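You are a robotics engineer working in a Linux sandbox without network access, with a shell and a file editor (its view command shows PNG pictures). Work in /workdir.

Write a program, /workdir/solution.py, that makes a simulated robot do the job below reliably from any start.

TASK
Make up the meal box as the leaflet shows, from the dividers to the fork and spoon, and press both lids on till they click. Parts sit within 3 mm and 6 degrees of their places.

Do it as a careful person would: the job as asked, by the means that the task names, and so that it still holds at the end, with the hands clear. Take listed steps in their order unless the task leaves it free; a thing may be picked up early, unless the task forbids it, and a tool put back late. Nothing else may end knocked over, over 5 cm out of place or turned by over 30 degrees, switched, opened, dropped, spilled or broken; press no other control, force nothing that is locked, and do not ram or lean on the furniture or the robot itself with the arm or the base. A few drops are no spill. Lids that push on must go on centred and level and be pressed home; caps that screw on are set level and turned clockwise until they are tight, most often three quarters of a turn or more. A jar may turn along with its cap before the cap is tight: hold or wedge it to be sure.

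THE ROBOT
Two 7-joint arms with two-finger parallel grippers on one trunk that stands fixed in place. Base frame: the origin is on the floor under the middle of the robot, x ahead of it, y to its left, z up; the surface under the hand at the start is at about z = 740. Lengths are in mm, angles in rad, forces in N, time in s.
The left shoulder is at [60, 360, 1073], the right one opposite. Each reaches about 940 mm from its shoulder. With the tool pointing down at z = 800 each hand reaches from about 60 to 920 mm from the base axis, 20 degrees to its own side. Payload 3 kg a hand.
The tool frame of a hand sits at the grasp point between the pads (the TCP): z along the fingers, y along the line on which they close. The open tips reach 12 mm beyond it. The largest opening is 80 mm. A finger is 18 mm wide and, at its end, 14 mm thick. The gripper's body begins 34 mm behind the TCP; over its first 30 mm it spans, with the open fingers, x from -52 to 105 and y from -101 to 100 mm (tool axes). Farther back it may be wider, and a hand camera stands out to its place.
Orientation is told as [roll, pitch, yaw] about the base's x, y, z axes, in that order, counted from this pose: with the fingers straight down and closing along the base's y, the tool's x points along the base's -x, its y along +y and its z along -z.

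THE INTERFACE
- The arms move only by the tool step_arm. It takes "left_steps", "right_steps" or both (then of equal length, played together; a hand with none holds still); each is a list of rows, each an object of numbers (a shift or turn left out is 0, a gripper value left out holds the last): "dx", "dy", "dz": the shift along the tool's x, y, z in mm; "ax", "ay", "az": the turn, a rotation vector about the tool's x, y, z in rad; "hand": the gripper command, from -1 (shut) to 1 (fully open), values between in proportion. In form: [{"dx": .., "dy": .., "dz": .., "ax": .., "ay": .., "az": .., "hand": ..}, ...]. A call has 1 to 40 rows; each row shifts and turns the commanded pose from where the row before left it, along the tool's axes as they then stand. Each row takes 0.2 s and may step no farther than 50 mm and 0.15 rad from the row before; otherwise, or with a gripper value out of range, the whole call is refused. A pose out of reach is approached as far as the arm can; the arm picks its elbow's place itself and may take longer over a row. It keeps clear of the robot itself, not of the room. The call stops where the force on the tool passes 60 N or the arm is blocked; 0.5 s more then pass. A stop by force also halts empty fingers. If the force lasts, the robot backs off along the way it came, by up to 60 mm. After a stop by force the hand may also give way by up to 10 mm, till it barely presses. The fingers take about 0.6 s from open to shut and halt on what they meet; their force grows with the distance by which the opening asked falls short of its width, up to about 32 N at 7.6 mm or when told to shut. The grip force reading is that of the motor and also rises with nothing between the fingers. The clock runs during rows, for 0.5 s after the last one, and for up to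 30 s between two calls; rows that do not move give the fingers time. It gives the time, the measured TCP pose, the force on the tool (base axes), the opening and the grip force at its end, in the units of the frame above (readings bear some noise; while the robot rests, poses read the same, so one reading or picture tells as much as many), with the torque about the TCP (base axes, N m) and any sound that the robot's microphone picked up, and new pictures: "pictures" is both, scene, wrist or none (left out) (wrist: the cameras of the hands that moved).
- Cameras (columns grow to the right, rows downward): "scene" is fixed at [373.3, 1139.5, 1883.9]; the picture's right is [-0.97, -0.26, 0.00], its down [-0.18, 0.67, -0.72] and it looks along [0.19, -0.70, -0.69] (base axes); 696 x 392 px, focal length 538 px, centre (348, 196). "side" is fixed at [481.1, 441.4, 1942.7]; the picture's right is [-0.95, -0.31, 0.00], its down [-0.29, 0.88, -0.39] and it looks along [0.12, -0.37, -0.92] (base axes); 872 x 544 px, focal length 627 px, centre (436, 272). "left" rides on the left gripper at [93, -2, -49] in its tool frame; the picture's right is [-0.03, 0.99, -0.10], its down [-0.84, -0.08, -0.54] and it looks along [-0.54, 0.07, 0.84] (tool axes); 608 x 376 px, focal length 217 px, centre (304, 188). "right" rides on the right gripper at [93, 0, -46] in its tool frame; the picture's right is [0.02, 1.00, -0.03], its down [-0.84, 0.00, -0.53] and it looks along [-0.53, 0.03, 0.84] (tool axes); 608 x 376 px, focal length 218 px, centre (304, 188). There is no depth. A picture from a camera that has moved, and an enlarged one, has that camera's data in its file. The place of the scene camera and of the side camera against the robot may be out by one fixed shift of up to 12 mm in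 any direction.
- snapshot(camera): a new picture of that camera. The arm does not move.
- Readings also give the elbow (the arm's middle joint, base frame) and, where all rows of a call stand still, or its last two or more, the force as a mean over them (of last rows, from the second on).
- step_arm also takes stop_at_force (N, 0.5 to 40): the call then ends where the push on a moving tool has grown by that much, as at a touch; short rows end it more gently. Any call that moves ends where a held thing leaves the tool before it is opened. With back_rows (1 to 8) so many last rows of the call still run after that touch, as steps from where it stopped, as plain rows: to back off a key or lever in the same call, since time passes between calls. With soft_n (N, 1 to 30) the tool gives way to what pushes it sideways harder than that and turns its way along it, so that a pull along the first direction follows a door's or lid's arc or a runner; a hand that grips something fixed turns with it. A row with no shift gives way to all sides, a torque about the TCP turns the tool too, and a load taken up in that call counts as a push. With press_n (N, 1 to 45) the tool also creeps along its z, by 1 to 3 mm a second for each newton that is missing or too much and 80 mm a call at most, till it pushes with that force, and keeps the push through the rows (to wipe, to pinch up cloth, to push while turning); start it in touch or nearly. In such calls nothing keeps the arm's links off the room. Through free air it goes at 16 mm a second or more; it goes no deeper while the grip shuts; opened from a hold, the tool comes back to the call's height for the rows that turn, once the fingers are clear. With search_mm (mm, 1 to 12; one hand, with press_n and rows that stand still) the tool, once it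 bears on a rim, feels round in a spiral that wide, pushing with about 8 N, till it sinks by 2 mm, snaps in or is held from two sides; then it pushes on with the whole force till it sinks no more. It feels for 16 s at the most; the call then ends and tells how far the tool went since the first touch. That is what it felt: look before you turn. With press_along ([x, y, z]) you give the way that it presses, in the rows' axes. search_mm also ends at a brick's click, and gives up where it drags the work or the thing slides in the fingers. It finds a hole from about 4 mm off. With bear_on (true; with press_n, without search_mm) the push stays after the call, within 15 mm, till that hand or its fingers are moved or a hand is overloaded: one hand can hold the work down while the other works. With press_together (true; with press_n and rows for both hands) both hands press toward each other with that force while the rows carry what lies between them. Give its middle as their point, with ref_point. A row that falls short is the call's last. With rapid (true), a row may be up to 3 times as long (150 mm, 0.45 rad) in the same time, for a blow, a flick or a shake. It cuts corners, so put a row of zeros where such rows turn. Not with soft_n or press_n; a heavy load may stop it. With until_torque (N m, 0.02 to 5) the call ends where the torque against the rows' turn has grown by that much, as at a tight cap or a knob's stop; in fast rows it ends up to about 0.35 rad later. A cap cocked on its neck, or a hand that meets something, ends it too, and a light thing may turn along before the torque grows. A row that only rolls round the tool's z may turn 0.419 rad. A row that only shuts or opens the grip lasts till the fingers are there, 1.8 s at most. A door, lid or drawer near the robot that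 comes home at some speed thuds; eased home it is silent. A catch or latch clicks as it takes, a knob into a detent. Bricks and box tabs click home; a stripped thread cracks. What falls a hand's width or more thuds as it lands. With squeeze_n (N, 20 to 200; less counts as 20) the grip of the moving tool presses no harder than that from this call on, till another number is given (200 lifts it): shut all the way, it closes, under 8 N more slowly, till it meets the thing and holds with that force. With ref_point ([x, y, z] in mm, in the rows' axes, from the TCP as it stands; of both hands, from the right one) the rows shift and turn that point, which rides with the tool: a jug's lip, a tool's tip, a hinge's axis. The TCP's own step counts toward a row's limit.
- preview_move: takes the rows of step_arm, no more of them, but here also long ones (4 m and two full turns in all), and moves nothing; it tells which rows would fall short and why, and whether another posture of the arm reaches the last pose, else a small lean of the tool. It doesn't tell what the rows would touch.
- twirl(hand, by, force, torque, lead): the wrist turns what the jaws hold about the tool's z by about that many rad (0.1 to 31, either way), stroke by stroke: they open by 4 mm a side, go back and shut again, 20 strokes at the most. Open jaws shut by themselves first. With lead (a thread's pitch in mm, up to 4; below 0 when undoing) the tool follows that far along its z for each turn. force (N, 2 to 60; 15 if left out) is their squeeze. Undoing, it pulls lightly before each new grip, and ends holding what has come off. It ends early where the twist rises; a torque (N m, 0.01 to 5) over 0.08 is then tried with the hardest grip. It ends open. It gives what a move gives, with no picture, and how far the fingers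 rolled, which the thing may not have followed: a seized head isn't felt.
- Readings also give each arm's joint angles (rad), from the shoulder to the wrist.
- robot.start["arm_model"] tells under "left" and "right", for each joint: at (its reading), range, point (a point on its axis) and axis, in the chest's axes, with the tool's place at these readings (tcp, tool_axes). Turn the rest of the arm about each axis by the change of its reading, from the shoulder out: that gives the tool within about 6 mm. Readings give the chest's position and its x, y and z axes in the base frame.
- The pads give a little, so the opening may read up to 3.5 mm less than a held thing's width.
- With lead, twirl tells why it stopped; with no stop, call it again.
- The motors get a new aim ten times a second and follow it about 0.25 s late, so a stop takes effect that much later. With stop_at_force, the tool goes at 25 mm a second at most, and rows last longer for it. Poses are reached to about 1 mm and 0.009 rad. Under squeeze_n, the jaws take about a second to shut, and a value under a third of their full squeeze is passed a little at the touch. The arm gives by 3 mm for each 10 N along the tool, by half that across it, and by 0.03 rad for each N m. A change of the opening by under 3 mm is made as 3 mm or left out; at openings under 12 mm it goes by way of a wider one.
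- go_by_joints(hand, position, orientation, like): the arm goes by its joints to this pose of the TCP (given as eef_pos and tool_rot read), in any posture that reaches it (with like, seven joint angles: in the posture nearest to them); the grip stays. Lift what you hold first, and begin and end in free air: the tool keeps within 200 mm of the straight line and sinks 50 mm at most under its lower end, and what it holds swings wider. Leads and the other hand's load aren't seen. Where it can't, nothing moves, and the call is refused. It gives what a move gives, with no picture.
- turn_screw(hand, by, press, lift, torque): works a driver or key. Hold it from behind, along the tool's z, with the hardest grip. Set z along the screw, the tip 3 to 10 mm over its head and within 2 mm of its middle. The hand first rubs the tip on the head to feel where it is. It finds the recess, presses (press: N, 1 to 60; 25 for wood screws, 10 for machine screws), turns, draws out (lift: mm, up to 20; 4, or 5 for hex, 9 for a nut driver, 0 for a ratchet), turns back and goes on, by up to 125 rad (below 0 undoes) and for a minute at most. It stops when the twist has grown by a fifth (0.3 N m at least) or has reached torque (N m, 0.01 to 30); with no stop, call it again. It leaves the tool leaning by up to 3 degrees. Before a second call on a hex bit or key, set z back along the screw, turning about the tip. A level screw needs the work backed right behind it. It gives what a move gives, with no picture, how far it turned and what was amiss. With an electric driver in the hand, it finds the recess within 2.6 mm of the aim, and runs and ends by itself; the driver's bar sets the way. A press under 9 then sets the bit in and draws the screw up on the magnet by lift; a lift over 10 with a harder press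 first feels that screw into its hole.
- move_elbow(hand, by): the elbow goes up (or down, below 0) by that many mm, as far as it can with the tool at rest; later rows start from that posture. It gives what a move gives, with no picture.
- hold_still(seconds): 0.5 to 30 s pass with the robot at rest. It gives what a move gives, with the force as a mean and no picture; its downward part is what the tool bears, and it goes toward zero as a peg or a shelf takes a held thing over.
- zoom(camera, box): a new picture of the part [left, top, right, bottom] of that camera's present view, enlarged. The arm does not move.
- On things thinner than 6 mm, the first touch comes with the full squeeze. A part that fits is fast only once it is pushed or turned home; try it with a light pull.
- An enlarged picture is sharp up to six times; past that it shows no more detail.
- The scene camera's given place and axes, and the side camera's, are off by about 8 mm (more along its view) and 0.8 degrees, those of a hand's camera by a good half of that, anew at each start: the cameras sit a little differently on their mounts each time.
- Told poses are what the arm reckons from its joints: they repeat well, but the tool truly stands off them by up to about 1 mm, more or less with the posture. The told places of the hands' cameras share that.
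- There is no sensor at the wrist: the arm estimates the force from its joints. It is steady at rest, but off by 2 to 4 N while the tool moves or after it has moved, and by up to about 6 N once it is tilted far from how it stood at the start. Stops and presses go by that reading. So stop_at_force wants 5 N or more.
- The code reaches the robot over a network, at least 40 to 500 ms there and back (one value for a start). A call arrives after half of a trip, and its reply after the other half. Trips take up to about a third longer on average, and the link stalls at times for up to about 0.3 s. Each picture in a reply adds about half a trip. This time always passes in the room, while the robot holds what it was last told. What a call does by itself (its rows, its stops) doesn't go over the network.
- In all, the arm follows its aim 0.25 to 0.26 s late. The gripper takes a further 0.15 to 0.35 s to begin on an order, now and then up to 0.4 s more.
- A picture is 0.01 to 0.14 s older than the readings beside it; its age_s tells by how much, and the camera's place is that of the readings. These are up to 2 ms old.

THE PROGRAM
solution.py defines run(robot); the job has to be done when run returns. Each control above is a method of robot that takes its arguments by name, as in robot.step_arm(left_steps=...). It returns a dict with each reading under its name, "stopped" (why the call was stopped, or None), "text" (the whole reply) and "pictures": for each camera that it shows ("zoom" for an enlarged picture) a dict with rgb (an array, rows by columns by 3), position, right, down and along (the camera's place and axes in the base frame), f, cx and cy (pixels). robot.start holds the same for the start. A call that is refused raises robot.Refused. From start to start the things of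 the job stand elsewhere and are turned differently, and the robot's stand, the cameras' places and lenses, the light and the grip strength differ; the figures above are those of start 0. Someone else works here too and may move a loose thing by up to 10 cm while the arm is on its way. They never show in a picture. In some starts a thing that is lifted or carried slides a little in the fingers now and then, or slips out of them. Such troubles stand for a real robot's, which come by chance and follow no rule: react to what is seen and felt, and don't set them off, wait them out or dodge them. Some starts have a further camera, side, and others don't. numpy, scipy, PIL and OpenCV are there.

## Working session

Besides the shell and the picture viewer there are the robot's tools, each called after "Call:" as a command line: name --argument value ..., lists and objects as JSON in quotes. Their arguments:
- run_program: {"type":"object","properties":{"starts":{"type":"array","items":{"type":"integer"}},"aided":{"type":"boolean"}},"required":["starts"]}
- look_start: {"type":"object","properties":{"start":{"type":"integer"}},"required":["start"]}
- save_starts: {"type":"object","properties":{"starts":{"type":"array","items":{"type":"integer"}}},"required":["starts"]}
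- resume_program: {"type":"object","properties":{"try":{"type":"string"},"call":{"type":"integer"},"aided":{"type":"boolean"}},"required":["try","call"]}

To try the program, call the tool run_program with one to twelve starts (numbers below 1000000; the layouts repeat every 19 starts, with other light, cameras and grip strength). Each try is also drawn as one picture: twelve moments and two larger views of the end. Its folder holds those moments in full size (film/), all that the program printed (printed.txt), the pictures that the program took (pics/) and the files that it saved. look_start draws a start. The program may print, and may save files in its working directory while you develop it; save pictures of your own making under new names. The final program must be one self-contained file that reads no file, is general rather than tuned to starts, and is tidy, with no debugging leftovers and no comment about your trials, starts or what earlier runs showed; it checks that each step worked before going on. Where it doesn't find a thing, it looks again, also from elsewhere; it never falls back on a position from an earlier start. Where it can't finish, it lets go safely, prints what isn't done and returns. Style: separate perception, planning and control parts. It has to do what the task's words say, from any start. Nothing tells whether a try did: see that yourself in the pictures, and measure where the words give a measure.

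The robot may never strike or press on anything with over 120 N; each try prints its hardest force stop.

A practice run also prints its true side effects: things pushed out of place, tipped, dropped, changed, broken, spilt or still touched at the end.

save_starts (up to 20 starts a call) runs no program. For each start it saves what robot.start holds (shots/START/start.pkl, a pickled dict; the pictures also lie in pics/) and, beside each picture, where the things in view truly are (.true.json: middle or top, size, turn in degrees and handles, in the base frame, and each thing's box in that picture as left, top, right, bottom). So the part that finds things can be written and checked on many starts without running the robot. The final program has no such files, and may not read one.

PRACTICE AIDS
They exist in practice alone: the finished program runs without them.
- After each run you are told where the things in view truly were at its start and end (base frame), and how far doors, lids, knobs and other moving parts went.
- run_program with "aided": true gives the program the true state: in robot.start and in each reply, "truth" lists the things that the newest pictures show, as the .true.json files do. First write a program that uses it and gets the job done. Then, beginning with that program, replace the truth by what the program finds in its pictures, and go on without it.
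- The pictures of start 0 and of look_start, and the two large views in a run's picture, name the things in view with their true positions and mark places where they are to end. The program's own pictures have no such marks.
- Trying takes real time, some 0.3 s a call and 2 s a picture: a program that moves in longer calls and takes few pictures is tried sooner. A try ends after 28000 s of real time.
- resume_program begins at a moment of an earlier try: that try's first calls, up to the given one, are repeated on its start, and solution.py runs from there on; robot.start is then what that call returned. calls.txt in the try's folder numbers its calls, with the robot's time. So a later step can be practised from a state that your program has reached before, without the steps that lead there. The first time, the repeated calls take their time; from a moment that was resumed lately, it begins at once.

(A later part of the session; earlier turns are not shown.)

View /workdir/runs/046_start19000/film.png

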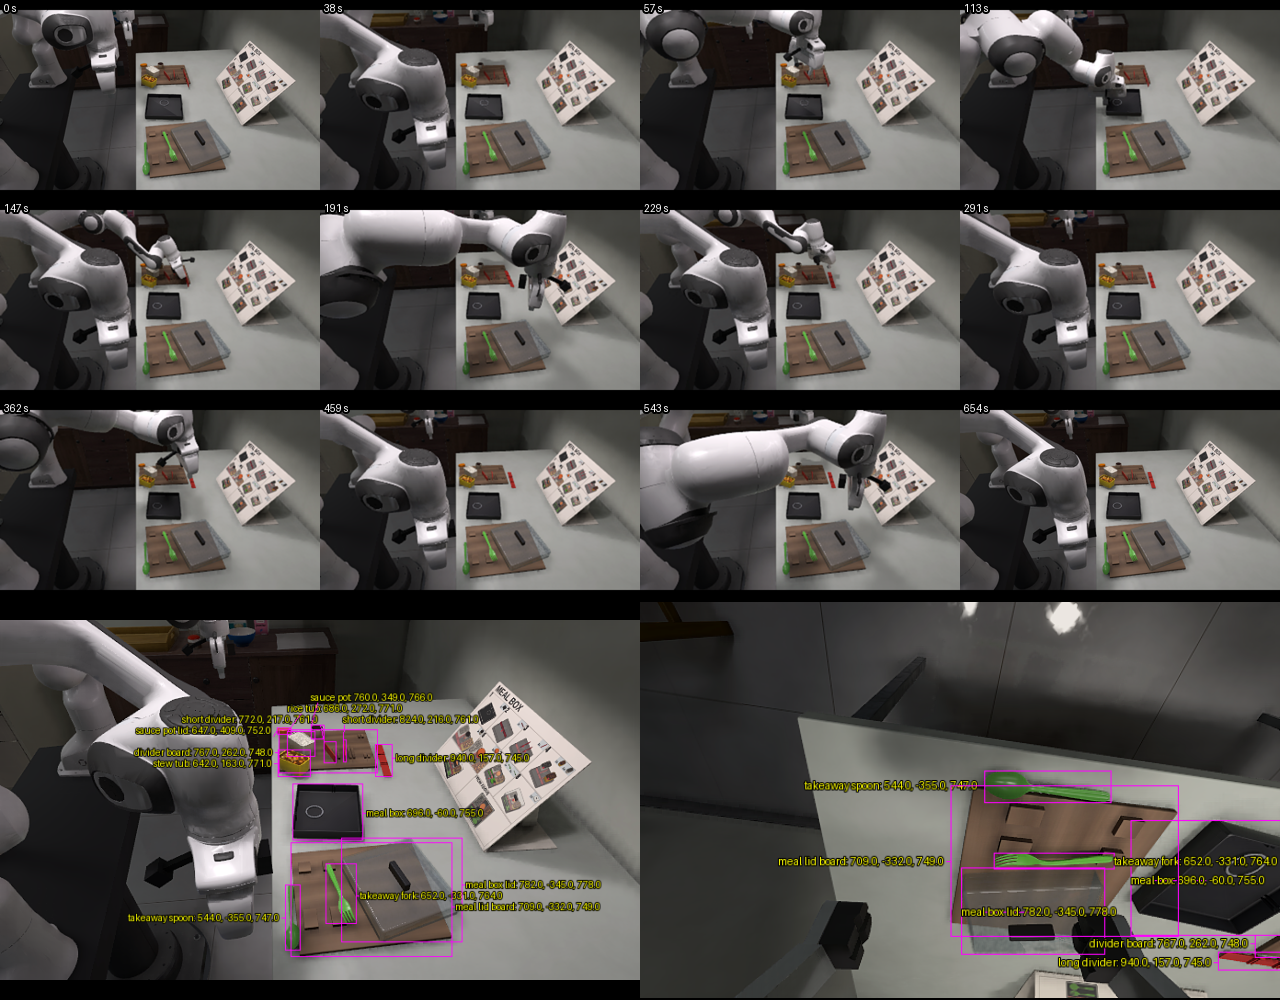

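```bash
cd /workdir && wc -l src/*.py && grep -n "^def \|^class " src/30_planning.py && cat dev/lib.py | head -80
```

```text
   105 src/00_geometry.py
   243 src/10_shapes.py
   719 src/20_perception.py
   576 src/30_planning.py
   221 src/40_control.py
   556 src/50_job.py
  2420 total
8:class Reach:
42:def tool_pose(x, y, z, yaw=0.0, roll=0.0, pitch=0.0):
47:def hand_skin(gap):
51:def fingertips(tool, gap):
55:def clearance(world, points, apart_from=(), limit=10.0, ground_weight=1.0):
69:class Grip:
81:def from_above(poses):
85:def pinches(scale, spots, yaws, pitches, rolls=(0.0,), flip=0.0):
101:def rib_grips(scale):
110:def cradles(scale, yaws):
117:def both_ways(*values):
122:def grips(kind, scale):
165:def release_gap(width):
170:def backed_off(pose, distance):
174:def likenesses(kind):
180:def strain(slack):
185:def crowding(room):
189:def work_slack(reach, poses):
195:class Pick:
203:def snagging(world, pose, opening):
209:def picks(world, reaches, thing, spread=8.0):
246:def placing(world, reach, thing, hold, width, goal):
258:def hands_apart(change, gap, opening):
265:def plan_meeting(world, giver, taker, change):
276:def plan_hand_over(world, giver, taker, thing, hold, width, goal):
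294:def plan_transfer(world, reaches, thing, goal):
318:def plan_drag(world, reaches, thing, limit):
345:def free_space(world, things):
353:def plan_lay_by(world, reach, load):
363:def plan_station(world, reaches, seats):
405:def plan_route(world, reach, start, goal, gap, load=None):
431:def sight_share(world, eye, thing):
443:def plan_viewpoints(world, reach, mount, thing, yaw):
474:def corner_share(world, camera, load, tool, gap):
483:def plan_watch(world, reach, mount, worker, load, tool, gap):
503:def aimed_pose(mount, target, distance, heading, steepness):
510:def plan_round(world, reach, mount, target, sights, lowest):
523:def plan_calibration(world, reach, mount):
527:def plan_overlook(world, reach, mount, point):
532:def with_finger_room(world, thing, width, goal):
549:def bearing_spots(thing):
561:def plan_poke(world, reach, thing, spots, yaws, now, change=np.eye(4)):
"""loads src/*.py into this namespace, plus helpers for the old datasets"""
import glob,sys,pickle,time,json,os
os.environ['OMP_NUM_THREADS']='1'
for _f in sorted(glob.glob('/workdir/src/*.py')): exec(compile(open(_f).read(),_f,'exec'))
sys.path.insert(0,'/workdir/dev')
from mont import mont
np.set_printoptions(precision=2,suppress=True,linewidth=170)
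cv2.setNumThreads(1)
NAMES={'meal box':BOX,'long divider':LONG,'short divider':SHORT,'short divider2':SHORT,'rice tub':RICE,'stew tub':STEW,'sauce pot':POT,'sauce pot lid':CAP,'takeaway fork':FORK,'takeaway spoon':SPOON,'meal box lid':LID,'meal box leaflet':LEAFLET}
DIRS=sorted(glob.glob('/workdir/runs/00[56]_*'),key=lambda s:int(s.split('start')[1]))
def campose(c):
    T=shift(*c['position']); U,_,V=np.linalg.svd(np.stack([c['right'],c['down'],c['along']],1)); T[:3,:3]=U@V; return T
def tpose(t): return shift(*t['centre'])@turn(Z*np.radians(t['yaw']))@shift(z=-t['size'][2]/2)
def old(d,cal=True):
    L=pickle.load(open(d+'/log.pkl','rb')); mounts={}; x=pickle.load(open('/workdir/dev/ba1.pkl','rb')); key='../runs/'+d.split('/')[-1]
    for h in('left','right'):
        Ms=[inv(l['tcp'])@campose(l['pic']) for l in L if l['hand']==h]
        mounts[h]=Mount(Ms[0]@nudge(np.median([difference(Ms[0],M) for M in Ms],0)))
        if cal: mounts[h].error=x[key,h].copy()
    vs=[]
    for l in L:
        c=l['pic']; tools={k:v[0] for k,v in l['tcps'].items()}; tools[l['hand']]=campose(c)@inv(mounts[l['hand']].told)
        v=View(c['rgb'],c['f'],np.array([c['cx'],c['cy']])-.5,l['hand'],mounts[l['hand']],tools,{k:v[1] for k,v in l['tcps'].items()}); v.tag=l['tag']; v.truth=l['truth']; vs.append(v)
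    return vs,mounts,truths(vs[:8]),x[key,'s'][0]
def truths(vs):
    th={}
    for v in vs:
        for t in v.truth:
            k=t['name']
            if k=='short divider' and k in th and norm(np.subtract(th[k]['centre'],t['centre']))>10: k+='2'
            th[k]=t
    return th
def draw(v,things,others=(),k=1,g=.7):
    im=(255*(v.rgb[...,::-1]/255.)**g).astype(np.uint8); im=cv2.resize(im,None,fx=k,fy=k,interpolation=cv2.INTER_CUBIC)
    for t in things:
        m=match(v,t,others,.7)
        for a,h in zip(v.pixels(m.points),m.hits): cv2.circle(im,tuple(np.round(((a+.5)*k-.5)*16).astype(int)),14,(0,255,255) if h else (255,0,255),-1,cv2.LINE_AA,4)
    return im[::-1,::-1].copy()
KINDS={k.name:k for k in NAMES.values()}
def mkworld(things,bare,boards):
    w=World(740); w.things=[Thing(KINDS[t[0]],*t[1:]) for t in things]; w.box=w.things[0]; w.table=w.box.pose[2,3]; w.scale=w.box.scale; w.top=bare; w.boards=boards; w.blocks=boards*0; return w
def oldworlds():
    r={**pickle.load(open('/workdir/dev/id0.pkl','rb')),**pickle.load(open('/workdir/dev/id1.pkl','rb'))}
    return {int(d.split('start')[1]):mkworld(r[d][0],*r[d][2:]) for d in DIRS if d in r}
def topview(w,extra=(),label=''):
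    im=np.zeros(w.top.shape+(3,),np.uint8); im[w.top>0]=170; im[w.boards>0]=(60,110,150)
    for t,c in [(t,(0,0,255)) for t in w.things if not t.holder]+[(t,(255,0,0)) for t in extra]:
        for p in t.kind.body.pieces: cv2.polylines(im,[cv2.convexHull(np.c_[w.cells(apply(t.frame(),p))[::-1]].astype(np.int32))],True,c)
    im=im[::-1,::-1].copy(); cv2.putText(im,str(label),(5,20),0,.7,(0,255,255),2); return im
class Trace:
    def __init__(s,d):
        if not d.startswith('/'): d='/workdir/runs/'+d
        s.d=d; s.__dict__.update(pickle.load(open(d+'/trace.pkl','rb'))); s.mounts={h:Mount(m) for h,m in s.told.items()}
        s.files=dict(zip(sorted(s.views),sorted([f for f in glob.glob(d+'/pics/*.png') if '/000_' not in f],key=lambda f:int(os.path.basename(f).split('_')[0]))[-len(s.views):]))
        for h,m in s.ev[-1]['mounts'].items(): s.mounts[h].error=m
    def view(s,n):
        f,c,h,tools,gaps,truth=s.views[n]; v=View(cv2.imread(s.files[n])[...,::-1].copy(),f,c,h,s.mounts[h],tools,gaps); v.n=n; v.truth=truth; return v
    def event(s,i,when='before'):
        e=s.ev[i]; w=mkworld(e[when],s.top,s.boards) if e[when] else World(740)
        if w.box: w.seated=[w.things[k] for k in e['seated']] if 'seated' in e else [t for k,t in enumerate(w.things) if w.in_box(t) and t.kind in(LONG,RICE,STEW,POT) and ('thing',k)!=e['args'][0] and (i+1>=len(s.ev) or s.ev[i+1]['args'][0]!=('thing',k))]
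        dec={'thing':lambda k:w.things[k],'view':s.view,'views':lambda l:[s.view(n) for n in l],'kind':KINDS.get,'raw':lambda x:x}
        return w,[dec[k](x) for k,x in e['args']]
    def pics(s,i,when='after'):
        w,a=s.event(i,when); vs=[v for x in a for v in (x if isinstance(x,list) else [x]) if isinstance(v,View)]
        ts=[t for t in a if isinstance(t,Thing)] or w.things
        return [draw(v,ts,w.things) for v in vs]
```

```bash
cd /workdir && cat src/30_planning.py
```

```text
# ======================================================================================
# Planning: reach, clearance, grips, routes and viewpoints
# ======================================================================================

@dataclass(eq=False)
class Reach:
    """What an arm can reach, from where its shoulder is; side is 1 for the left arm and -1 for the right."""
    shoulder: np.ndarray
    side: int

    @property
    def rest(self):
        """Where the hand waits while the other one works."""
        return self.shoulder + (400, 90 * self.side, -90)

    def slack(self, poses):
        """The least reserve (mm) of stretch, wrist roll and room by the resting hand at these tool poses."""
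        local = np.einsum("...ji,...j->...i", poses[..., :3, :3], self.shoulder - poses[..., :3, 3]) + WRIST * Z
        x, y, z = np.moveaxis(local, -1, 0)
        stretch = 714 - np.hypot(np.hypot(x, y) - 88, z)
        roll = 100 * (2.7 - np.abs(wrap(np.arctan2(y, x) + self.side * np.pi / 4)))
        from_other = poses[..., :3, 3] - 85 * poses[..., :3, 2] - self.rest * (1, -1, 1)
        room = norm(np.minimum(from_other, (np.inf, np.inf, 0)), axis=-1) - 245
        return np.minimum.reduce([stretch, roll, room])

    def split(self, pose):
        """A tool pose as place, yaw (unwrapped within the wrist's range) and lean in the yawed frame."""
        lean = swing(-Z, pose[:3, 2])
        middle = bearing(pose[:3, 3] - self.shoulder) - self.side * np.pi / 4
        yaw = middle + wrap(bearing((turn(-lean) @ pose @ TOOL_DOWN)[:3, 0]) - middle)
        return np.r_[pose[:3, 3], yaw, apply(turn(-Z * yaw), lean)]

    def line(self, start, goal, stride=45.0):
        """Tool poses in even steps from start (left out) to goal."""
        a, b = self.split(start), self.split(goal)
        count = int(np.ceil(max(norm((b - a)[:3]) / stride, norm((b - a)[3:]) / 0.13, 1)))
        return [tool_pose(*(a + (b - a) * t)[:6]) for t in np.arange(1, count + 1) / count]


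def tool_pose(x, y, z, yaw=0.0, roll=0.0, pitch=0.0):
    return shift(x, y, z) @ turn(Z * yaw) @ turn((roll, pitch, 0)) @ TOOL_DOWN


@functools.lru_cache(maxsize=64)
def hand_skin(gap):
    return np.vstack([thing.skin for thing in hand_things(None, gap)])


def fingertips(tool, gap):
    return apply(tool, grid([0], (-(gap + FINGER_Y) / 2, (gap + FINGER_Y) / 2), [TIP]))


def clearance(world, points, apart_from=(), limit=10.0, ground_weight=1.0):
    """How near the points (base frame) come to the table and to the things on it, up to a limit."""
    least = min(limit, ground_weight * (points[:, 2] - world.ground(points)).min())
    low = points[points[:, 2] < world.table + 95 + limit]
    for thing in world.things:
        if not thing.holder and thing not in apart_from:
            local = apply(inv(thing.frame()), points if thing.kind is LEAFLET else low)
            least = min(least, thing.scale * thing.kind.body.distance(local, limit))
    return least


# ---- Grips ---------------------------------------------------------------------------

@dataclass(eq=False)
class Grip:
    tool: np.ndarray            # the tool's pose in the thing's frame as the fingers close
    settled: np.ndarray         # the same once the thing has come to lie flat against the pads
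    width: float
    cost: float
    gap: float = 0.0            # how far the fingers stay apart, if they are not to squeeze

    @property
    def roll(self):
        return tilt(inv(self.tool) @ self.settled)


def from_above(poses):
    return poses[..., 2, 2] < -0.55


def pinches(scale, spots, yaws, pitches, rolls=(0.0,), flip=0.0):
    """Grips from above at spots (x, y, height of the fingertips, width, cost), for all these turns of the tool.

    A tool that leans along its closing line tips the thing as it shuts, so it is set to tip it about its foot.
    With flip, all this applies to the thing as it lies after that turn about its x.
    """
    found = []
    for (x, y, tips, width, cost), yaw, pitch, roll in itertools.product(spots, yaws, pitches, rolls):
        height = scale * tips + TIP * np.cos(pitch) + 7 * abs(np.sin(pitch)) + 14 * abs(np.sin(roll))
        foot = turn(-X * flip) @ shift(scale * x, scale * y, 4.5) @ turn(Z * yaw)
        tool = tool_pose(0, 0, height - 4.5, pitch=pitch)
        found.append(Grip(foot @ turn(X * roll) @ tool, foot @ tool, scale * width,
                          cost + 8 * abs(pitch) + 20 * abs(roll) + 100 * roll ** 2))
    return found


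def rib_grips(scale):
    """Grips on a pair of the long divider's ribs: these let the tool lean across it while a board's slot holds it."""
    found = []
    for x, side, way, lean in itertools.product((RIB_X, -RIB_X), (1, -1), (1, -1), np.arange(2, 8) / 10):
        y = side * (1.4 + (4.3 + 4.5 * np.cos(lean) + 8.2 * np.sin(lean)) / scale)
        found += pinches(scale, [(x, y, 10, 10, 4)], [way * np.pi / 2], [side * way * lean])
    return found


def cradles(scale, yaws):
    """Holds that spare the thin pot: the fingers stop just short of its narrow foot, and it wedges as they rise."""
    found = pinches(scale, [(0, 0, 1.5, 2 * POT_R, 0)], yaws, both_ways(0.12))
    return [replace(grip, gap=grip.width + 0.2 - 2 * POT_TAPER * (scale * POT_Z - grip.tool[2, 3] + PAD_TOP))
            for grip in found]


def both_ways(*values):
    return [0.0] + [sign * value for value in values for sign in (1, -1)]


@functools.lru_cache(maxsize=None)
def grips(kind, scale):
    """All the ways to hold a kind, cheapest first."""
    along, across = (0, np.pi), (np.pi / 2, -np.pi / 2)
    if kind in DIVIDERS:
        spots = [(x, 0, tips, 2.8, abs(x) / 20 + extra) for tips, extra in ((12, 0), (15.5, 3))
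                 for x in (both_ways(10, 50, 68) if kind is LONG else both_ways(14, 28))]
        found = pinches(scale, spots, along, both_ways(0.15, 0.3, 0.45, 0.6), both_ways(0.07, 0.14, 0.22, 0.3, 0.4))
        for side in (1, -1):
            spots = [(x, -side * DIVIDER_Z / 2, -3.5 if kind is LONG else -2, DIVIDER_Z, abs(x) / 20)
                     for x in (both_ways(12, 50, 70) if kind is LONG else both_ways(25, 38))]
            found += pinches(scale, spots, along, both_ways(0.15, 0.3, 0.45, 0.6), flip=side * np.pi / 2)
            ribs = [(x, -side * DIVIDER_Z / 2, 1, 10, 4) for x in (RIB_X, -RIB_X) if kind is LONG]
            found += pinches(scale, ribs, across, both_ways(*np.arange(1, 9) / 10), flip=side * np.pi / 2)
    elif kind in (RICE, STEW):
        spots = [(0, y, 30.5, 2 * TUB_X, abs(y) / 3) for y in both_ways(10, 20)]
        found = pinches(scale, spots, across, both_ways(0.12, 0.25))
    elif kind is POT:
        spots = [(0, 0, 16, 2 * POT_R, 20), (0, 0, 22, 2 * POT_R, 22)]
        found = pinches(scale, spots, ROUND_ABOUT, both_ways(0.12, 0.25)) + cradles(scale, ROUND_ABOUT)
    elif kind is CAP:
        found = pinches(scale, [(0, 0, 3, 2 * CAP_R, 0), (0, 0, 5.5, 2 * CAP_R, 3)], ROUND_ABOUT, both_ways(0.12, 0.25))
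    elif kind in CUTLERY:
        spots = [(6, 0, 4.3, 7.5, 0), (-4, 0, 4.2, 8.4, 1), (-14, 0, 3.2, 9.4, 2), (-22, 0, 2.2, 10.2, 4),
                 (-30, 0, 1.1, 11.3, 6), (-38, 0, 0, 12, 7), (-46, 0, -1, 12.6, 8), (-58, 0, -2.3, 13.5, 9),
                 (-70, 0, -3.2, 14, 11)]
        shallow = [(x, y, tips + 2, width, cost + 3) for x, y, tips, width, cost in spots]
        found = pinches(scale, spots, along, both_ways(0.15, 0.3, 0.45), both_ways(0.07, 0.15))
        found += pinches(scale, shallow, along, both_ways(0.15, 0.3, 0.45))
        spots = [(-58, 0, -8.5, 13.3, 1), (-46, 0, -9.5, 12.6, 0), (-30, 0, -10.5, 11.3, 3)]
        found += pinches(scale, spots, along, both_ways(0.15, 0.3, 0.45, 0.6), flip=np.pi)
    elif kind is LID:
        spots = [(x, 0, 39, 2 * HANDLE_Y, abs(x) / 2.5) for x in both_ways(8, 16)]
        found = pinches(scale, spots, along, both_ways(*np.arange(1, 9) / 10), both_ways(0.08, 0.16))
    else:
        sides = [(x, side * (BOX_Y - WALL / 2), 8, WALL, abs(x) / 20) for side in (1, -1) for x in both_ways(55)]
        ends = [(side * (BOX_X - WALL / 2), y, 8, WALL, abs(y) / 20) for side in (1, -1) for y in (8, 45, -45)]
        found = pinches(scale, sides, along, both_ways(0.2, 0.4)) + pinches(scale, ends, across, both_ways(0.2, 0.4))
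    return sorted(found, key=lambda grip: grip.cost)


AWKWARD, HOPELESS = 30.0, 60.0      # the costs from which on a pose is better avoided, and of no use


def release_gap(width):
    """How far to open from a hold; from a narrow one the fingers would swing wider on their way to a smaller gap."""
    return max(16.5, width + 4.5)


def backed_off(pose, distance):
    return pose @ shift(z=-distance)


def likenesses(kind):
    """The turns after which a kind looks the same."""
    count = kind.folds or 24
    return [turn(Z * 2 * np.pi * k / count) for k in range(count)]


def strain(slack):
    """A cost that grows as an arm's reserve runs out."""
    return np.where(slack < 0, np.inf, 0.15 * np.maximum(20 - slack, 0))


def crowding(room):
    return 0.7 * max(6 - room, 0) + 3 * max(1.5 - room, 0)


def work_slack(reach, poses):
    """The arm's least reserve at work poses and on the way up from them."""
    return np.minimum.reduce([reach.slack(p) for p in (poses, raised(poses, 50), backed_off(poses, 35))])


@dataclass(eq=False)
class Pick:
    hand: str
    grip: Grip
    pose: np.ndarray
    opening: float
    cost: float


def snagging(world, pose, opening):
    """A cost for bringing the fingertips down near where they have met something before."""
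    return sum(12 * ramp(norm((tip - snag)[:2]), 40, 10) for tip in fingertips(pose, opening) for snag in world.snags
               if tip[2] < snag[2] + 1)


def picks(world, reaches, thing, spread=8.0):
    """The best ways to take hold of a thing where it lies, for each hand."""
    choice = grips(thing.kind, thing.scale)
    ribs = apply(thing.frame(), grid((-RIB_X, RIB_X), (-5, 5), [0]))
    if thing.kind is LONG and world.ground(ribs).min() > world.table:
        choice = choice + rib_grips(thing.scale)
    poses = thing.pose @ np.array([grip.tool for grip in choice])
    give = 1.5 + max(0.0, world.ground(thing.skin).min() - thing.skin[:, 2].min())      # the tips may touch the ground

    def room_at(pose, gap):
        return clearance(world, apply(raised(pose, give), hand_skin(round(gap))), [thing], ground_weight=3)

    found = []
    for hand, reach in reaches.items():
        costs = np.array([grip.cost for grip in choice]) + strain(work_slack(reach, poses))
        costs[~from_above(poses)] = np.inf
        best = HOPELESS
        for index in np.argsort(costs, kind="stable")[:600]:
            if costs[index] > best + spread:
                break
            grip, pose = choice[index], poses[index]
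            options = []
            for play, extra in ((12, 0), (6, 2)):
                opening = round(min(80, grip.width + play + 40 * grip.roll))
                room = min(room_at(pose, opening), room_at(backed_off(pose, 15), opening),
                           room_at(pose, grip.width) + 1)
                options.append((costs[index] + extra + crowding(room), room, opening))
                if room > 2:
                    break
            cost, room, opening = min(options)
            snags = snagging(world, pose, opening)
            if room > -1.5 and snags < 40:
                found.append(Pick(hand, grip, pose, opening, cost + snags))
                best = min(best, cost + snags)
    return found


def placing(world, reach, thing, hold, width, goal):
    """The cheapest way to set a thing, with the tool at hold in its frame, down at goal: cost and the thing's pose."""
    options = [(np.inf, goal)]
    for like in likenesses(thing.kind):
        pose = goal @ like @ hold
        cost = float(strain(work_slack(reach, pose)))
        if cost < min(cost for cost, _ in options) + 1 and from_above(pose):
            cost += crowding(clearance(world, apply(pose, hand_skin(round(width))), [thing]))
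            options.append((cost + 0.2 * abs(reach.split(pose)[3]), goal @ like))
    return min(options, key=lambda option: option[0])


def hands_apart(change, gap, opening):
    """How near the hands come as one moves in to this change from the other's tool, and the other draws back."""
    poses = change, backed_off(change, 25), shift(z=25) @ change
    skin = np.vstack([apply(pose, hand_skin(round(opening))[::2]) for pose in poses])
    return min(part.kind.body.distance(apply(inv(part.pose), skin), 15) for part in hand_things(None, gap))


def plan_meeting(world, giver, taker, change):
    """Cost and pose for the giving tool, high between the arms, with the taking tool at this change from it."""
    wrist_to_wrist = apply(change, -WRIST * Z) + WRIST * Z
    facing = turn(swing(wrist_to_wrist / norm(wrist_to_wrist), taker.side * Y))
    place = at_height(shift(*((giver.shoulder + taker.shoulder) / 2 + 450 * X)), world.table + 270)
    poses = np.array([place @ turn(Y * angle) @ facing for angle in ROUND_ABOUT])
    costs = sum(strain(reach.slack(tools) - 90) + 4 * (1 - tools[:, :3, 2] @ (0.3, 0, -0.95))
                + 0.5 * (1 + tools[:, 0, 0]) for reach, tools in ((giver, poses), (taker, poses @ change)))
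    return costs.min(), poses[costs.argmin()]


def plan_hand_over(world, giver, taker, thing, hold, width, goal):
    """How to pass on a thing bound for goal, with the tool at hold in its frame: cost, new grip, giver's pose."""
    best = HOPELESS, None, None
    for grip in grips(thing.kind, thing.scale):
        if grip.roll > 0.01 or not from_above(grip.tool) or grip.cost > best[0]:
            continue
        change = inv(hold) @ grip.tool
        room = hands_apart(change, width + 12, min(80, grip.width + 16))
        if room > 6:
            cost, pose = plan_meeting(world, giver, taker, change)
            cost += grip.cost + 15 - room
            if cost < best[0]:
                passing_back = np.inf if from_above(hold) else HOPELESS / 2
                cost += min(placing(world, taker, thing, grip.tool, grip.width, goal)[0], passing_back)
                best = min(best, (cost, grip, pose), key=lambda option: option[0])
    return best


def plan_transfer(world, reaches, thing, goal):
    """The best pick from which the thing can be set down at goal, by the same hand if possible; or None."""
    options = sorted(picks(world, reaches, thing), key=lambda pick: pick.cost)
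    best, best_cost, known = None, 1.5 * HOPELESS, {}
    for pick in options:
        if pick.cost > best_cost:
            break
        hold = pick.grip.settled
        key = pick.hand, tuple(hold[2].round(2) if not thing.kind.folds else hold.round(2).ravel())
        if key not in known:
            known[key] = placing(world, reaches[pick.hand], thing, hold, pick.grip.width, goal)[0]
        cost = pick.cost + known[key] + 0.2 * abs(reaches[pick.hand].split(pick.pose)[3])
        if cost < best_cost and known[key] < HOPELESS:
            best, best_cost = pick, cost
< truncated lines 308-309 >
...turn best
    for pick in options[:16]:
        giver, taker = sorted(reaches.values(), key=lambda reach: reach is not reaches[pick.hand])
        cost, grip, _ = plan_hand_over(world, giver, taker, thing, pick.grip.settled, pick.grip.width, goal)
        if grip and pick.cost + cost < best_cost:
            best, best_cost = pick, pick.cost + cost
    return best


def plan_drag(world, reaches, thing, limit):
    """The least shift along its surface after which a flat thing can be picked up within a cost limit; or None.

    On a board, which is mapped only near the thing, no more than the first stage of that shift is given.
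    """
    best, best_cost, before = None, limit, thing.pose
    stage = 35 if world.ground(thing.middle) > world.table else np.inf
    across = levelled(before)[:3, 1]
    skin = thing.skin + 3 * Z - 0.2 * np.outer((thing.skin - thing.middle) @ across, across)    # it may graze things

    def hindrance(points):
        """The shares of the points in the ground and off the table, and how far they reach into other things."""
        return np.array([np.mean(points[:, 2] < world.ground(points)), np.mean(world.top[world.cells(points)] == 0),
                         -clearance(world, points, [thing], ground_weight=0)])

    for distance, heading in itertools.product((15, 25, 50, 75, 110), ROUND_ABOUT):
        way = distance * apply(turn(Z * (heading + bearing(before[:3, 0]))), X)
        growths = (hindrance(skin + share * way) - hindrance(skin) for share in np.linspace(1, 8 / distance, 6))
        if distance / 10 < best_cost and all(growth.max() < 0.01 for growth in growths):
            thing.pose = shift(*way) @ before
            cost = distance / 10 + min((pick.cost for pick in picks(world, reaches, thing, 0)), default=np.inf)
            thing.pose = before
            if cost < best_cost:
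                best, best_cost = shift(*way * min(1, stage / distance)), cost
    return best


def free_space(world, things):
    """A map of how far each spot of the bare table is from its edge, from the boards and from these things."""
    free = world.top & (1 - world.boards)
    for thing in things:
        free &= 1 - world.footprint(apply(thing.frame(), thing.kind.body.corners))
    return world.GRAIN * cv2.distanceTransform(free, cv2.DIST_L2, 5)


def plan_lay_by(world, reach, load):
    """The tool pose that stands a load upright on a free spot of the table, near the box if may be."""
    spots = grid(np.arange(400, 900, 25), np.arange(-600, 601, 25), [world.table])
    tools = np.array([shift(*spot) @ turn(Z * yaw) for yaw in ROUND_ABOUT[::3] for spot in spots]) @ inv(load.pose)
    skins = tools[:, None, :3, 3] + load.skin[::5] @ tools[:, :3, :3].transpose(0, 2, 1)
    room = free_space(world, [thing for thing in world.things if not thing.holder])[world.cells(skins)].min(1)
    distance = norm(tools[:, :3, 3] - world.box.middle, axis=1)
    return tools[np.argmin(strain(work_slack(reach, tools)) - 0.3 * np.minimum(room, 30) + 0.01 * distance)]


def plan_station(world, reaches, seats):
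    """Where the box should stand so that each part (a key of seats) can be brought to its seat in it."""
    box = world.box
    space = free_space(world, [thing for thing in world.things if thing is not box and not world.in_box(thing)])
    rim = world.scale * np.vstack([border(BOX_X, BOX_Y, 0, 9), oblong(BOX_X, BOX_Y, 6, 0)])
    moves = grid(np.arange(-260, 61, 10), np.arange(-160, 161, 10), [0])
    stations, costs = [box.pose[None]], [[0.0]]
    for angle in np.arange(-18, 18) * np.pi / 18:
        pose = box.pose @ turn(Z * angle)
        room = space[world.cells(apply(pose, rim) + moves[:, None])].min(1)
        fits = room > 8
        stations.append(np.array([shift(*move) @ pose for move in moves[fits]]).reshape(-1, 4, 4))
        costs.append(2 + 0.3 * abs(angle) + 0.004 * norm(moves[fits], axis=1) + 0.25 * np.maximum(30 - room[fits], 0))
    stations, costs = np.concatenate(stations), np.concatenate(costs)

    def effort(thing, seat):
        least = np.full(len(stations), 100.0)
        options = sorted(picks(world, reaches, thing), key=lambda pick: pick.cost)
        firsts = {pick.hand: pick for pick in reversed(options)}.values()
        plain = [grip for grip in grips(thing.kind, thing.scale) if from_above(grip.tool)][:24]
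        likes = likenesses(thing.kind) if thing.kind.folds else [np.eye(4)]
        if not thing.kind.folds:
            options = [replace(pick, grip=grip) for pick in firsts for grip in plain if abs(grip.tool[0, 0]) > 0.99]
        elif options and not from_above(options[0].grip.tool):
            options = [replace(pick, hand=hand, grip=grip)
                       for grip in plain for pick in firsts for hand in reaches if hand != pick.hand]
        for pick, like in itertools.product(options[:40], likes):
            slack = work_slack(reaches[pick.hand], stations @ (seat @ like @ pick.grip.settled))
            least = np.minimum(least, pick.cost + strain(slack - 4))
        return least

    costs[1:] += effort(box, np.eye(4))[1:]
    for thing, seat in seats.items():
        costs += effort(thing, seat)
    return stations[costs.argmin()]


# ---- Routes and viewpoints -----------------------------------------------------------

SAG = 16.0      # how far a load may slide down in the fingers unnoticed


def plan_route(world, reach, start, goal, gap, load=None):
    """Tool poses from start to goal that keep hand and load clear of the things, as low and direct as may be."""
    skin = hand_skin(round(gap))[::3]
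    if load:
        skin = np.vstack([skin, load.skin, load.skin - SAG * start[2, :3]])
    wanted = min([10.0] + [clearance(world, apply(pose, skin)) - 0.5 for pose in (start, goal)])
    reserve = min(0.0, reach.slack(start), reach.slack(goal)) - 1
    a, b = reach.split(start), reach.split(goal)
    inward = (a + b) / 2
    inward[:2] += 0.2 * (reach.shoulder - inward[:3])[:2]
    detours = [], [np.r_[a[:3], b[3:]]], [np.r_[b[:3], a[3:]]], [np.r_[inward[:3], a[3:]], np.r_[inward[:3], b[3:]]]
    best, best_room = None, -np.inf
    for rise in (0, 20, 50, 100):
        for vias in detours:
            stops = [start] + [at_height(tool_pose(*v[:6]), max(a[2], b[2]) + rise) for v in [a] + vias + [b]] + [goal]
            for legs in ([start, goal], stops) if not rise and not vias else [stops]:
                poses = [p for here, there in zip(legs, legs[1:]) for p in reach.line(here, there, 15)]
                room = min(0.0, reach.slack(np.array(poses)).min() - reserve) * 10
                room += min(clearance(world, apply(pose, skin)) for pose in poses)
                if room >= wanted:
                    return legs[1:]
                if room > best_room:
                    best, best_room = legs[1:], room
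    return best


def sight_share(world, eye, thing):
    """The share of a lying thing's upper half that nothing hides from the eye."""
    points = thing.skin[thing.skin[:, 2] >= thing.middle[2]][::7]
    hidden = np.zeros(len(points), bool)
    for other in world.things:
        near = norm(other.middle - thing.middle) < other.radius + thing.radius + 50
        if near and other is not thing and not other.holder:
            to_other = inv(other.frame())
            hidden |= (other.kind.opaque or other.kind.body).hides(apply(to_other, eye), apply(to_other, points), -1.0)
    return 1 - hidden.mean()


def plan_viewpoints(world, reach, mount, thing, yaw):
    """Two tool poses, near this yaw, from which the camera sees a thing (and the box it is in) from two sides."""
    subject = world.box if world.in_box(thing) else thing
    height = max(165.0, 1.7 * subject.radius)
    options = []
    for change, ahead, aside, lean in itertools.product(both_ways(0.7, 1.4, 2.1, 2.8), (0.4, 0.7),
                                                        both_ways(0.3, 0.6, 0.9), (0, 0.3)):
        heading = turn(Z * (yaw + change))
        eye = subject.middle + height * apply(heading, (-ahead, aside, 1))
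        outward = (eye - reach.shoulder) * (1, 1, 0)
        pose = turn(lean * np.cross(outward, Z) / norm(outward)) @ heading @ TOOL_DOWN
        pose = shift(*(eye - (pose @ mount.pose)[:3, 3])) @ pose
        x, y, z = apply(inv(pose @ mount.pose), subject.middle)
        if reach.slack(pose) > 0 and abs(x) < 0.8 * z and -0.5 * z < y < 0.15 * z:
            if clearance(world, apply(pose, hand_skin(80)[::9]), limit=25) > 20:
                cost = 0.5 * abs(reach.split(pose)[3] - yaw) + ahead + 0.3 * abs(aside) + 2 * lean
                cost += 5 * (1 - sight_share(world, eye, thing))
                sight = apply(inv(thing.pose), eye)
                options.append((cost, pose, np.arctan2(sight[1], sight[2]), eye))

    def merit(pair):
        (cost_a, _, side_a, eye_a), (cost_b, _, side_b, eye_b) = pair
        spread = norm(eye_a - eye_b) / height
        if thing.kind in (*DIVIDERS, *CUTLERY, LID):
            spread = abs(wrap(side_a - side_b))
        return 6 * min(spread, 1.0) - cost_a - cost_b

    options = sorted(options, key=lambda option: option[0])[:70]
    return [option[1] for option in max(itertools.combinations(options, 2), key=merit, default=())]


def corner_share(world, camera, load, tool, gap):
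    """The share of a held thing's corners that a camera at this pose could make out."""
    tools = {load.holder: tool}
    others = [thing for thing in world.things if not thing.holder] + hand_things(load.holder, gap)
    to_camera = inv(camera) @ load.frame(tools)
    return np.concatenate([unhidden(camera, tools, apply(to_camera, np.vstack(outline.pieces)), outline.tone, others)
                           for outline in load.kind.outlines]).mean()


def plan_watch(world, reach, mount, worker, load, tool, gap):
    """A pose from which the idle hand's camera sees, from the side, what the working hand holds; or None."""
    arm_line = np.linspace(tool[:3, 3] - WRIST * tool[:3, 2], worker.shoulder, 12)[:, :2]
    busy, target = apply(tool, hand_skin(80)[::25]), apply(tool, load.skin.mean(0))
    best, best_cost = None, np.inf
    for heading, (distance, toll) in itertools.product(ROUND_ABOUT, ((340, 0), (400, 0.2), (470, 1.5), (540, 2.5))):
        sight = apply(turn(Z * heading), X)
        pose = aimed_pose(mount, target, distance, heading, 0.6)
        own = apply(pose, hand_skin(80)[::25])
        own_line = np.linspace(pose[:3, 3] - WRIST * pose[:3, 2], reach.shoulder, 12)[:, :2]
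        apart = min(cdist(own[:, :2], busy[:, :2]).min() - 60,
                    cdist(np.vstack([own[:, :2], own_line]), arm_line).min() - 190)
        cost = toll + 3 * abs(abs(sight @ tool[:3, 0]) - 0.65)
        if cost < best_cost and apart > 0 and reach.slack(pose) > 5 and norm(own_line[0] - own_line[-1]) > 280:
            cost += 5 * ramp(corner_share(world, pose @ mount.pose, load, tool, gap), 0.3, 0.1)
            if cost < best_cost and clearance(world, own, limit=30) > 25:
                best, best_cost = pose, cost
    return best


def aimed_pose(mount, target, distance, heading, steepness):
    """The tool pose that has the camera look at a target from this distance and direction."""
    sight = apply(turn(Z * heading) @ turn(Y * steepness), X)
    pose = tool_pose(0, 0, 0, heading, pitch=steepness - 1.1)
    return shift(*(target - distance * sight - (pose @ mount.pose)[:3, 3])) @ pose


def plan_round(world, reach, mount, target, sights, lowest):
    """Tool poses that look at a target from several distances and headings, each as steeply as the arm can."""
    poses = []
    for distance, heading in sights:
        for share, steepness in itertools.product((1, 0.7, 0.4, 0.1), (1.25, 1.1, 0.95, 0.8)):
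            pose = aimed_pose(mount, target, distance, bearing(target - reach.shoulder) + share * heading, steepness)
            if (reach.slack(pose) > 0 and pose[2, 3] > world.table + lowest
                    and clearance(world, apply(pose, hand_skin(80)), limit=30) > 25):
                poses.append(pose)
                break
    return poses


def plan_calibration(world, reach, mount):
    return plan_round(world, reach, mount, world.box.middle, ((250, -reach.side), (320, 0), (250, reach.side)), 120)


def plan_overlook(world, reach, mount, point):
    target = np.r_[point[:2], world.table + 20]
    return plan_round(world, reach, mount, target, ((260, -1.8 * reach.side), (260, 0), (260, 1.4 * reach.side)), 120)


def with_finger_room(world, thing, width, goal):
    """Where to let go of a held part: beside and over its goal, just enough for the fingers to open freely."""
    shut, opened = (apply(inv(thing.pose), hand_skin(round(gap))) for gap in (width, release_gap(width) + 2))
    if thing.kind is POT:
        return raised(goal, max(0, thing.scale * (RING_Z - FLOOR) + 1.5 - opened[:, 2].min()))
    if thing.kind not in CUTLERY:
        return goal

    def cost(offset):
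        _, y, z = offset
        rooms = [clearance(world, apply(goal @ shift(*offset), skin), limit=limit)
                 for skin, limit in ((shut, 2.0), (opened, 0.8))]
        return abs(y) / 4 + z / 2 - 10 * sum(rooms)

    return goal @ shift(*min(grid([0], both_ways(*np.arange(0.5, 9.1, 0.5)), np.arange(2.5, 9)), key=cost))


def bearing_spots(thing):
    """The points of a thing (nominal size) by which fingertips can slide it without tipping it, best first."""
    (_, on_side, upright), half_length = thing.pose[2, :3], thing.kind.body.high[0]
    if thing.kind in CUTLERY:
        return [(10 - half_length, 0, 4.5), (48, 0, 3)] if upright > 0 else [(6, 0, 7), (48, 0, 0.5), (-25, 0, 4.5)]
    if thing.kind in DIVIDERS and abs(on_side) > 0.7:
        return [(x, 1.4 * np.sign(on_side), DIVIDER_Z / 2) for x in both_ways(half_length - 15)]
    if thing.kind is LID:
        return sorted(border(70, 62, COVER_Z, 3), key=lambda point: apply(thing.frame(), point)[0])[:2]
    return []


def plan_poke(world, reach, thing, spots, yaws, now, change=np.eye(4)):
    """Cost and tool pose, turned little from now, for setting shut fingertips on a spot and making a change there."""
    best_cost, best = np.inf, None
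    for (rank, spot), pitch, yaw in itertools.product(enumerate(spots), both_ways(*np.arange(1, 7) * 0.15), yaws):
        place = apply(thing.frame(), spot)
        pose = tool_pose(*place + TIP_R * Z, yaw, pitch=pitch)
        pose = pose @ shift(x=4.5 * np.sign(pose[2, 0].round(3)), z=TIP_R - TIP)
        cost = (6 * rank + strain(work_slack(reach, pose)) + 10 * abs(pitch)
                + 0.3 * abs(reach.split(pose)[3] - reach.split(now)[3]))
        if cost < best_cost:
            skin = np.maximum(apply(pose, hand_skin(0)), (-np.inf, -np.inf, place[2])) - 3 * Z
            room = clearance(world, np.vstack(np.linspace(skin, apply(change, skin), 5)), [thing])
            cost += crowding(room) + 15 * ramp(-room, 1.5, 3.5)
            if cost < best_cost:
                best_cost, best = cost, pose
    return best_cost, best
```

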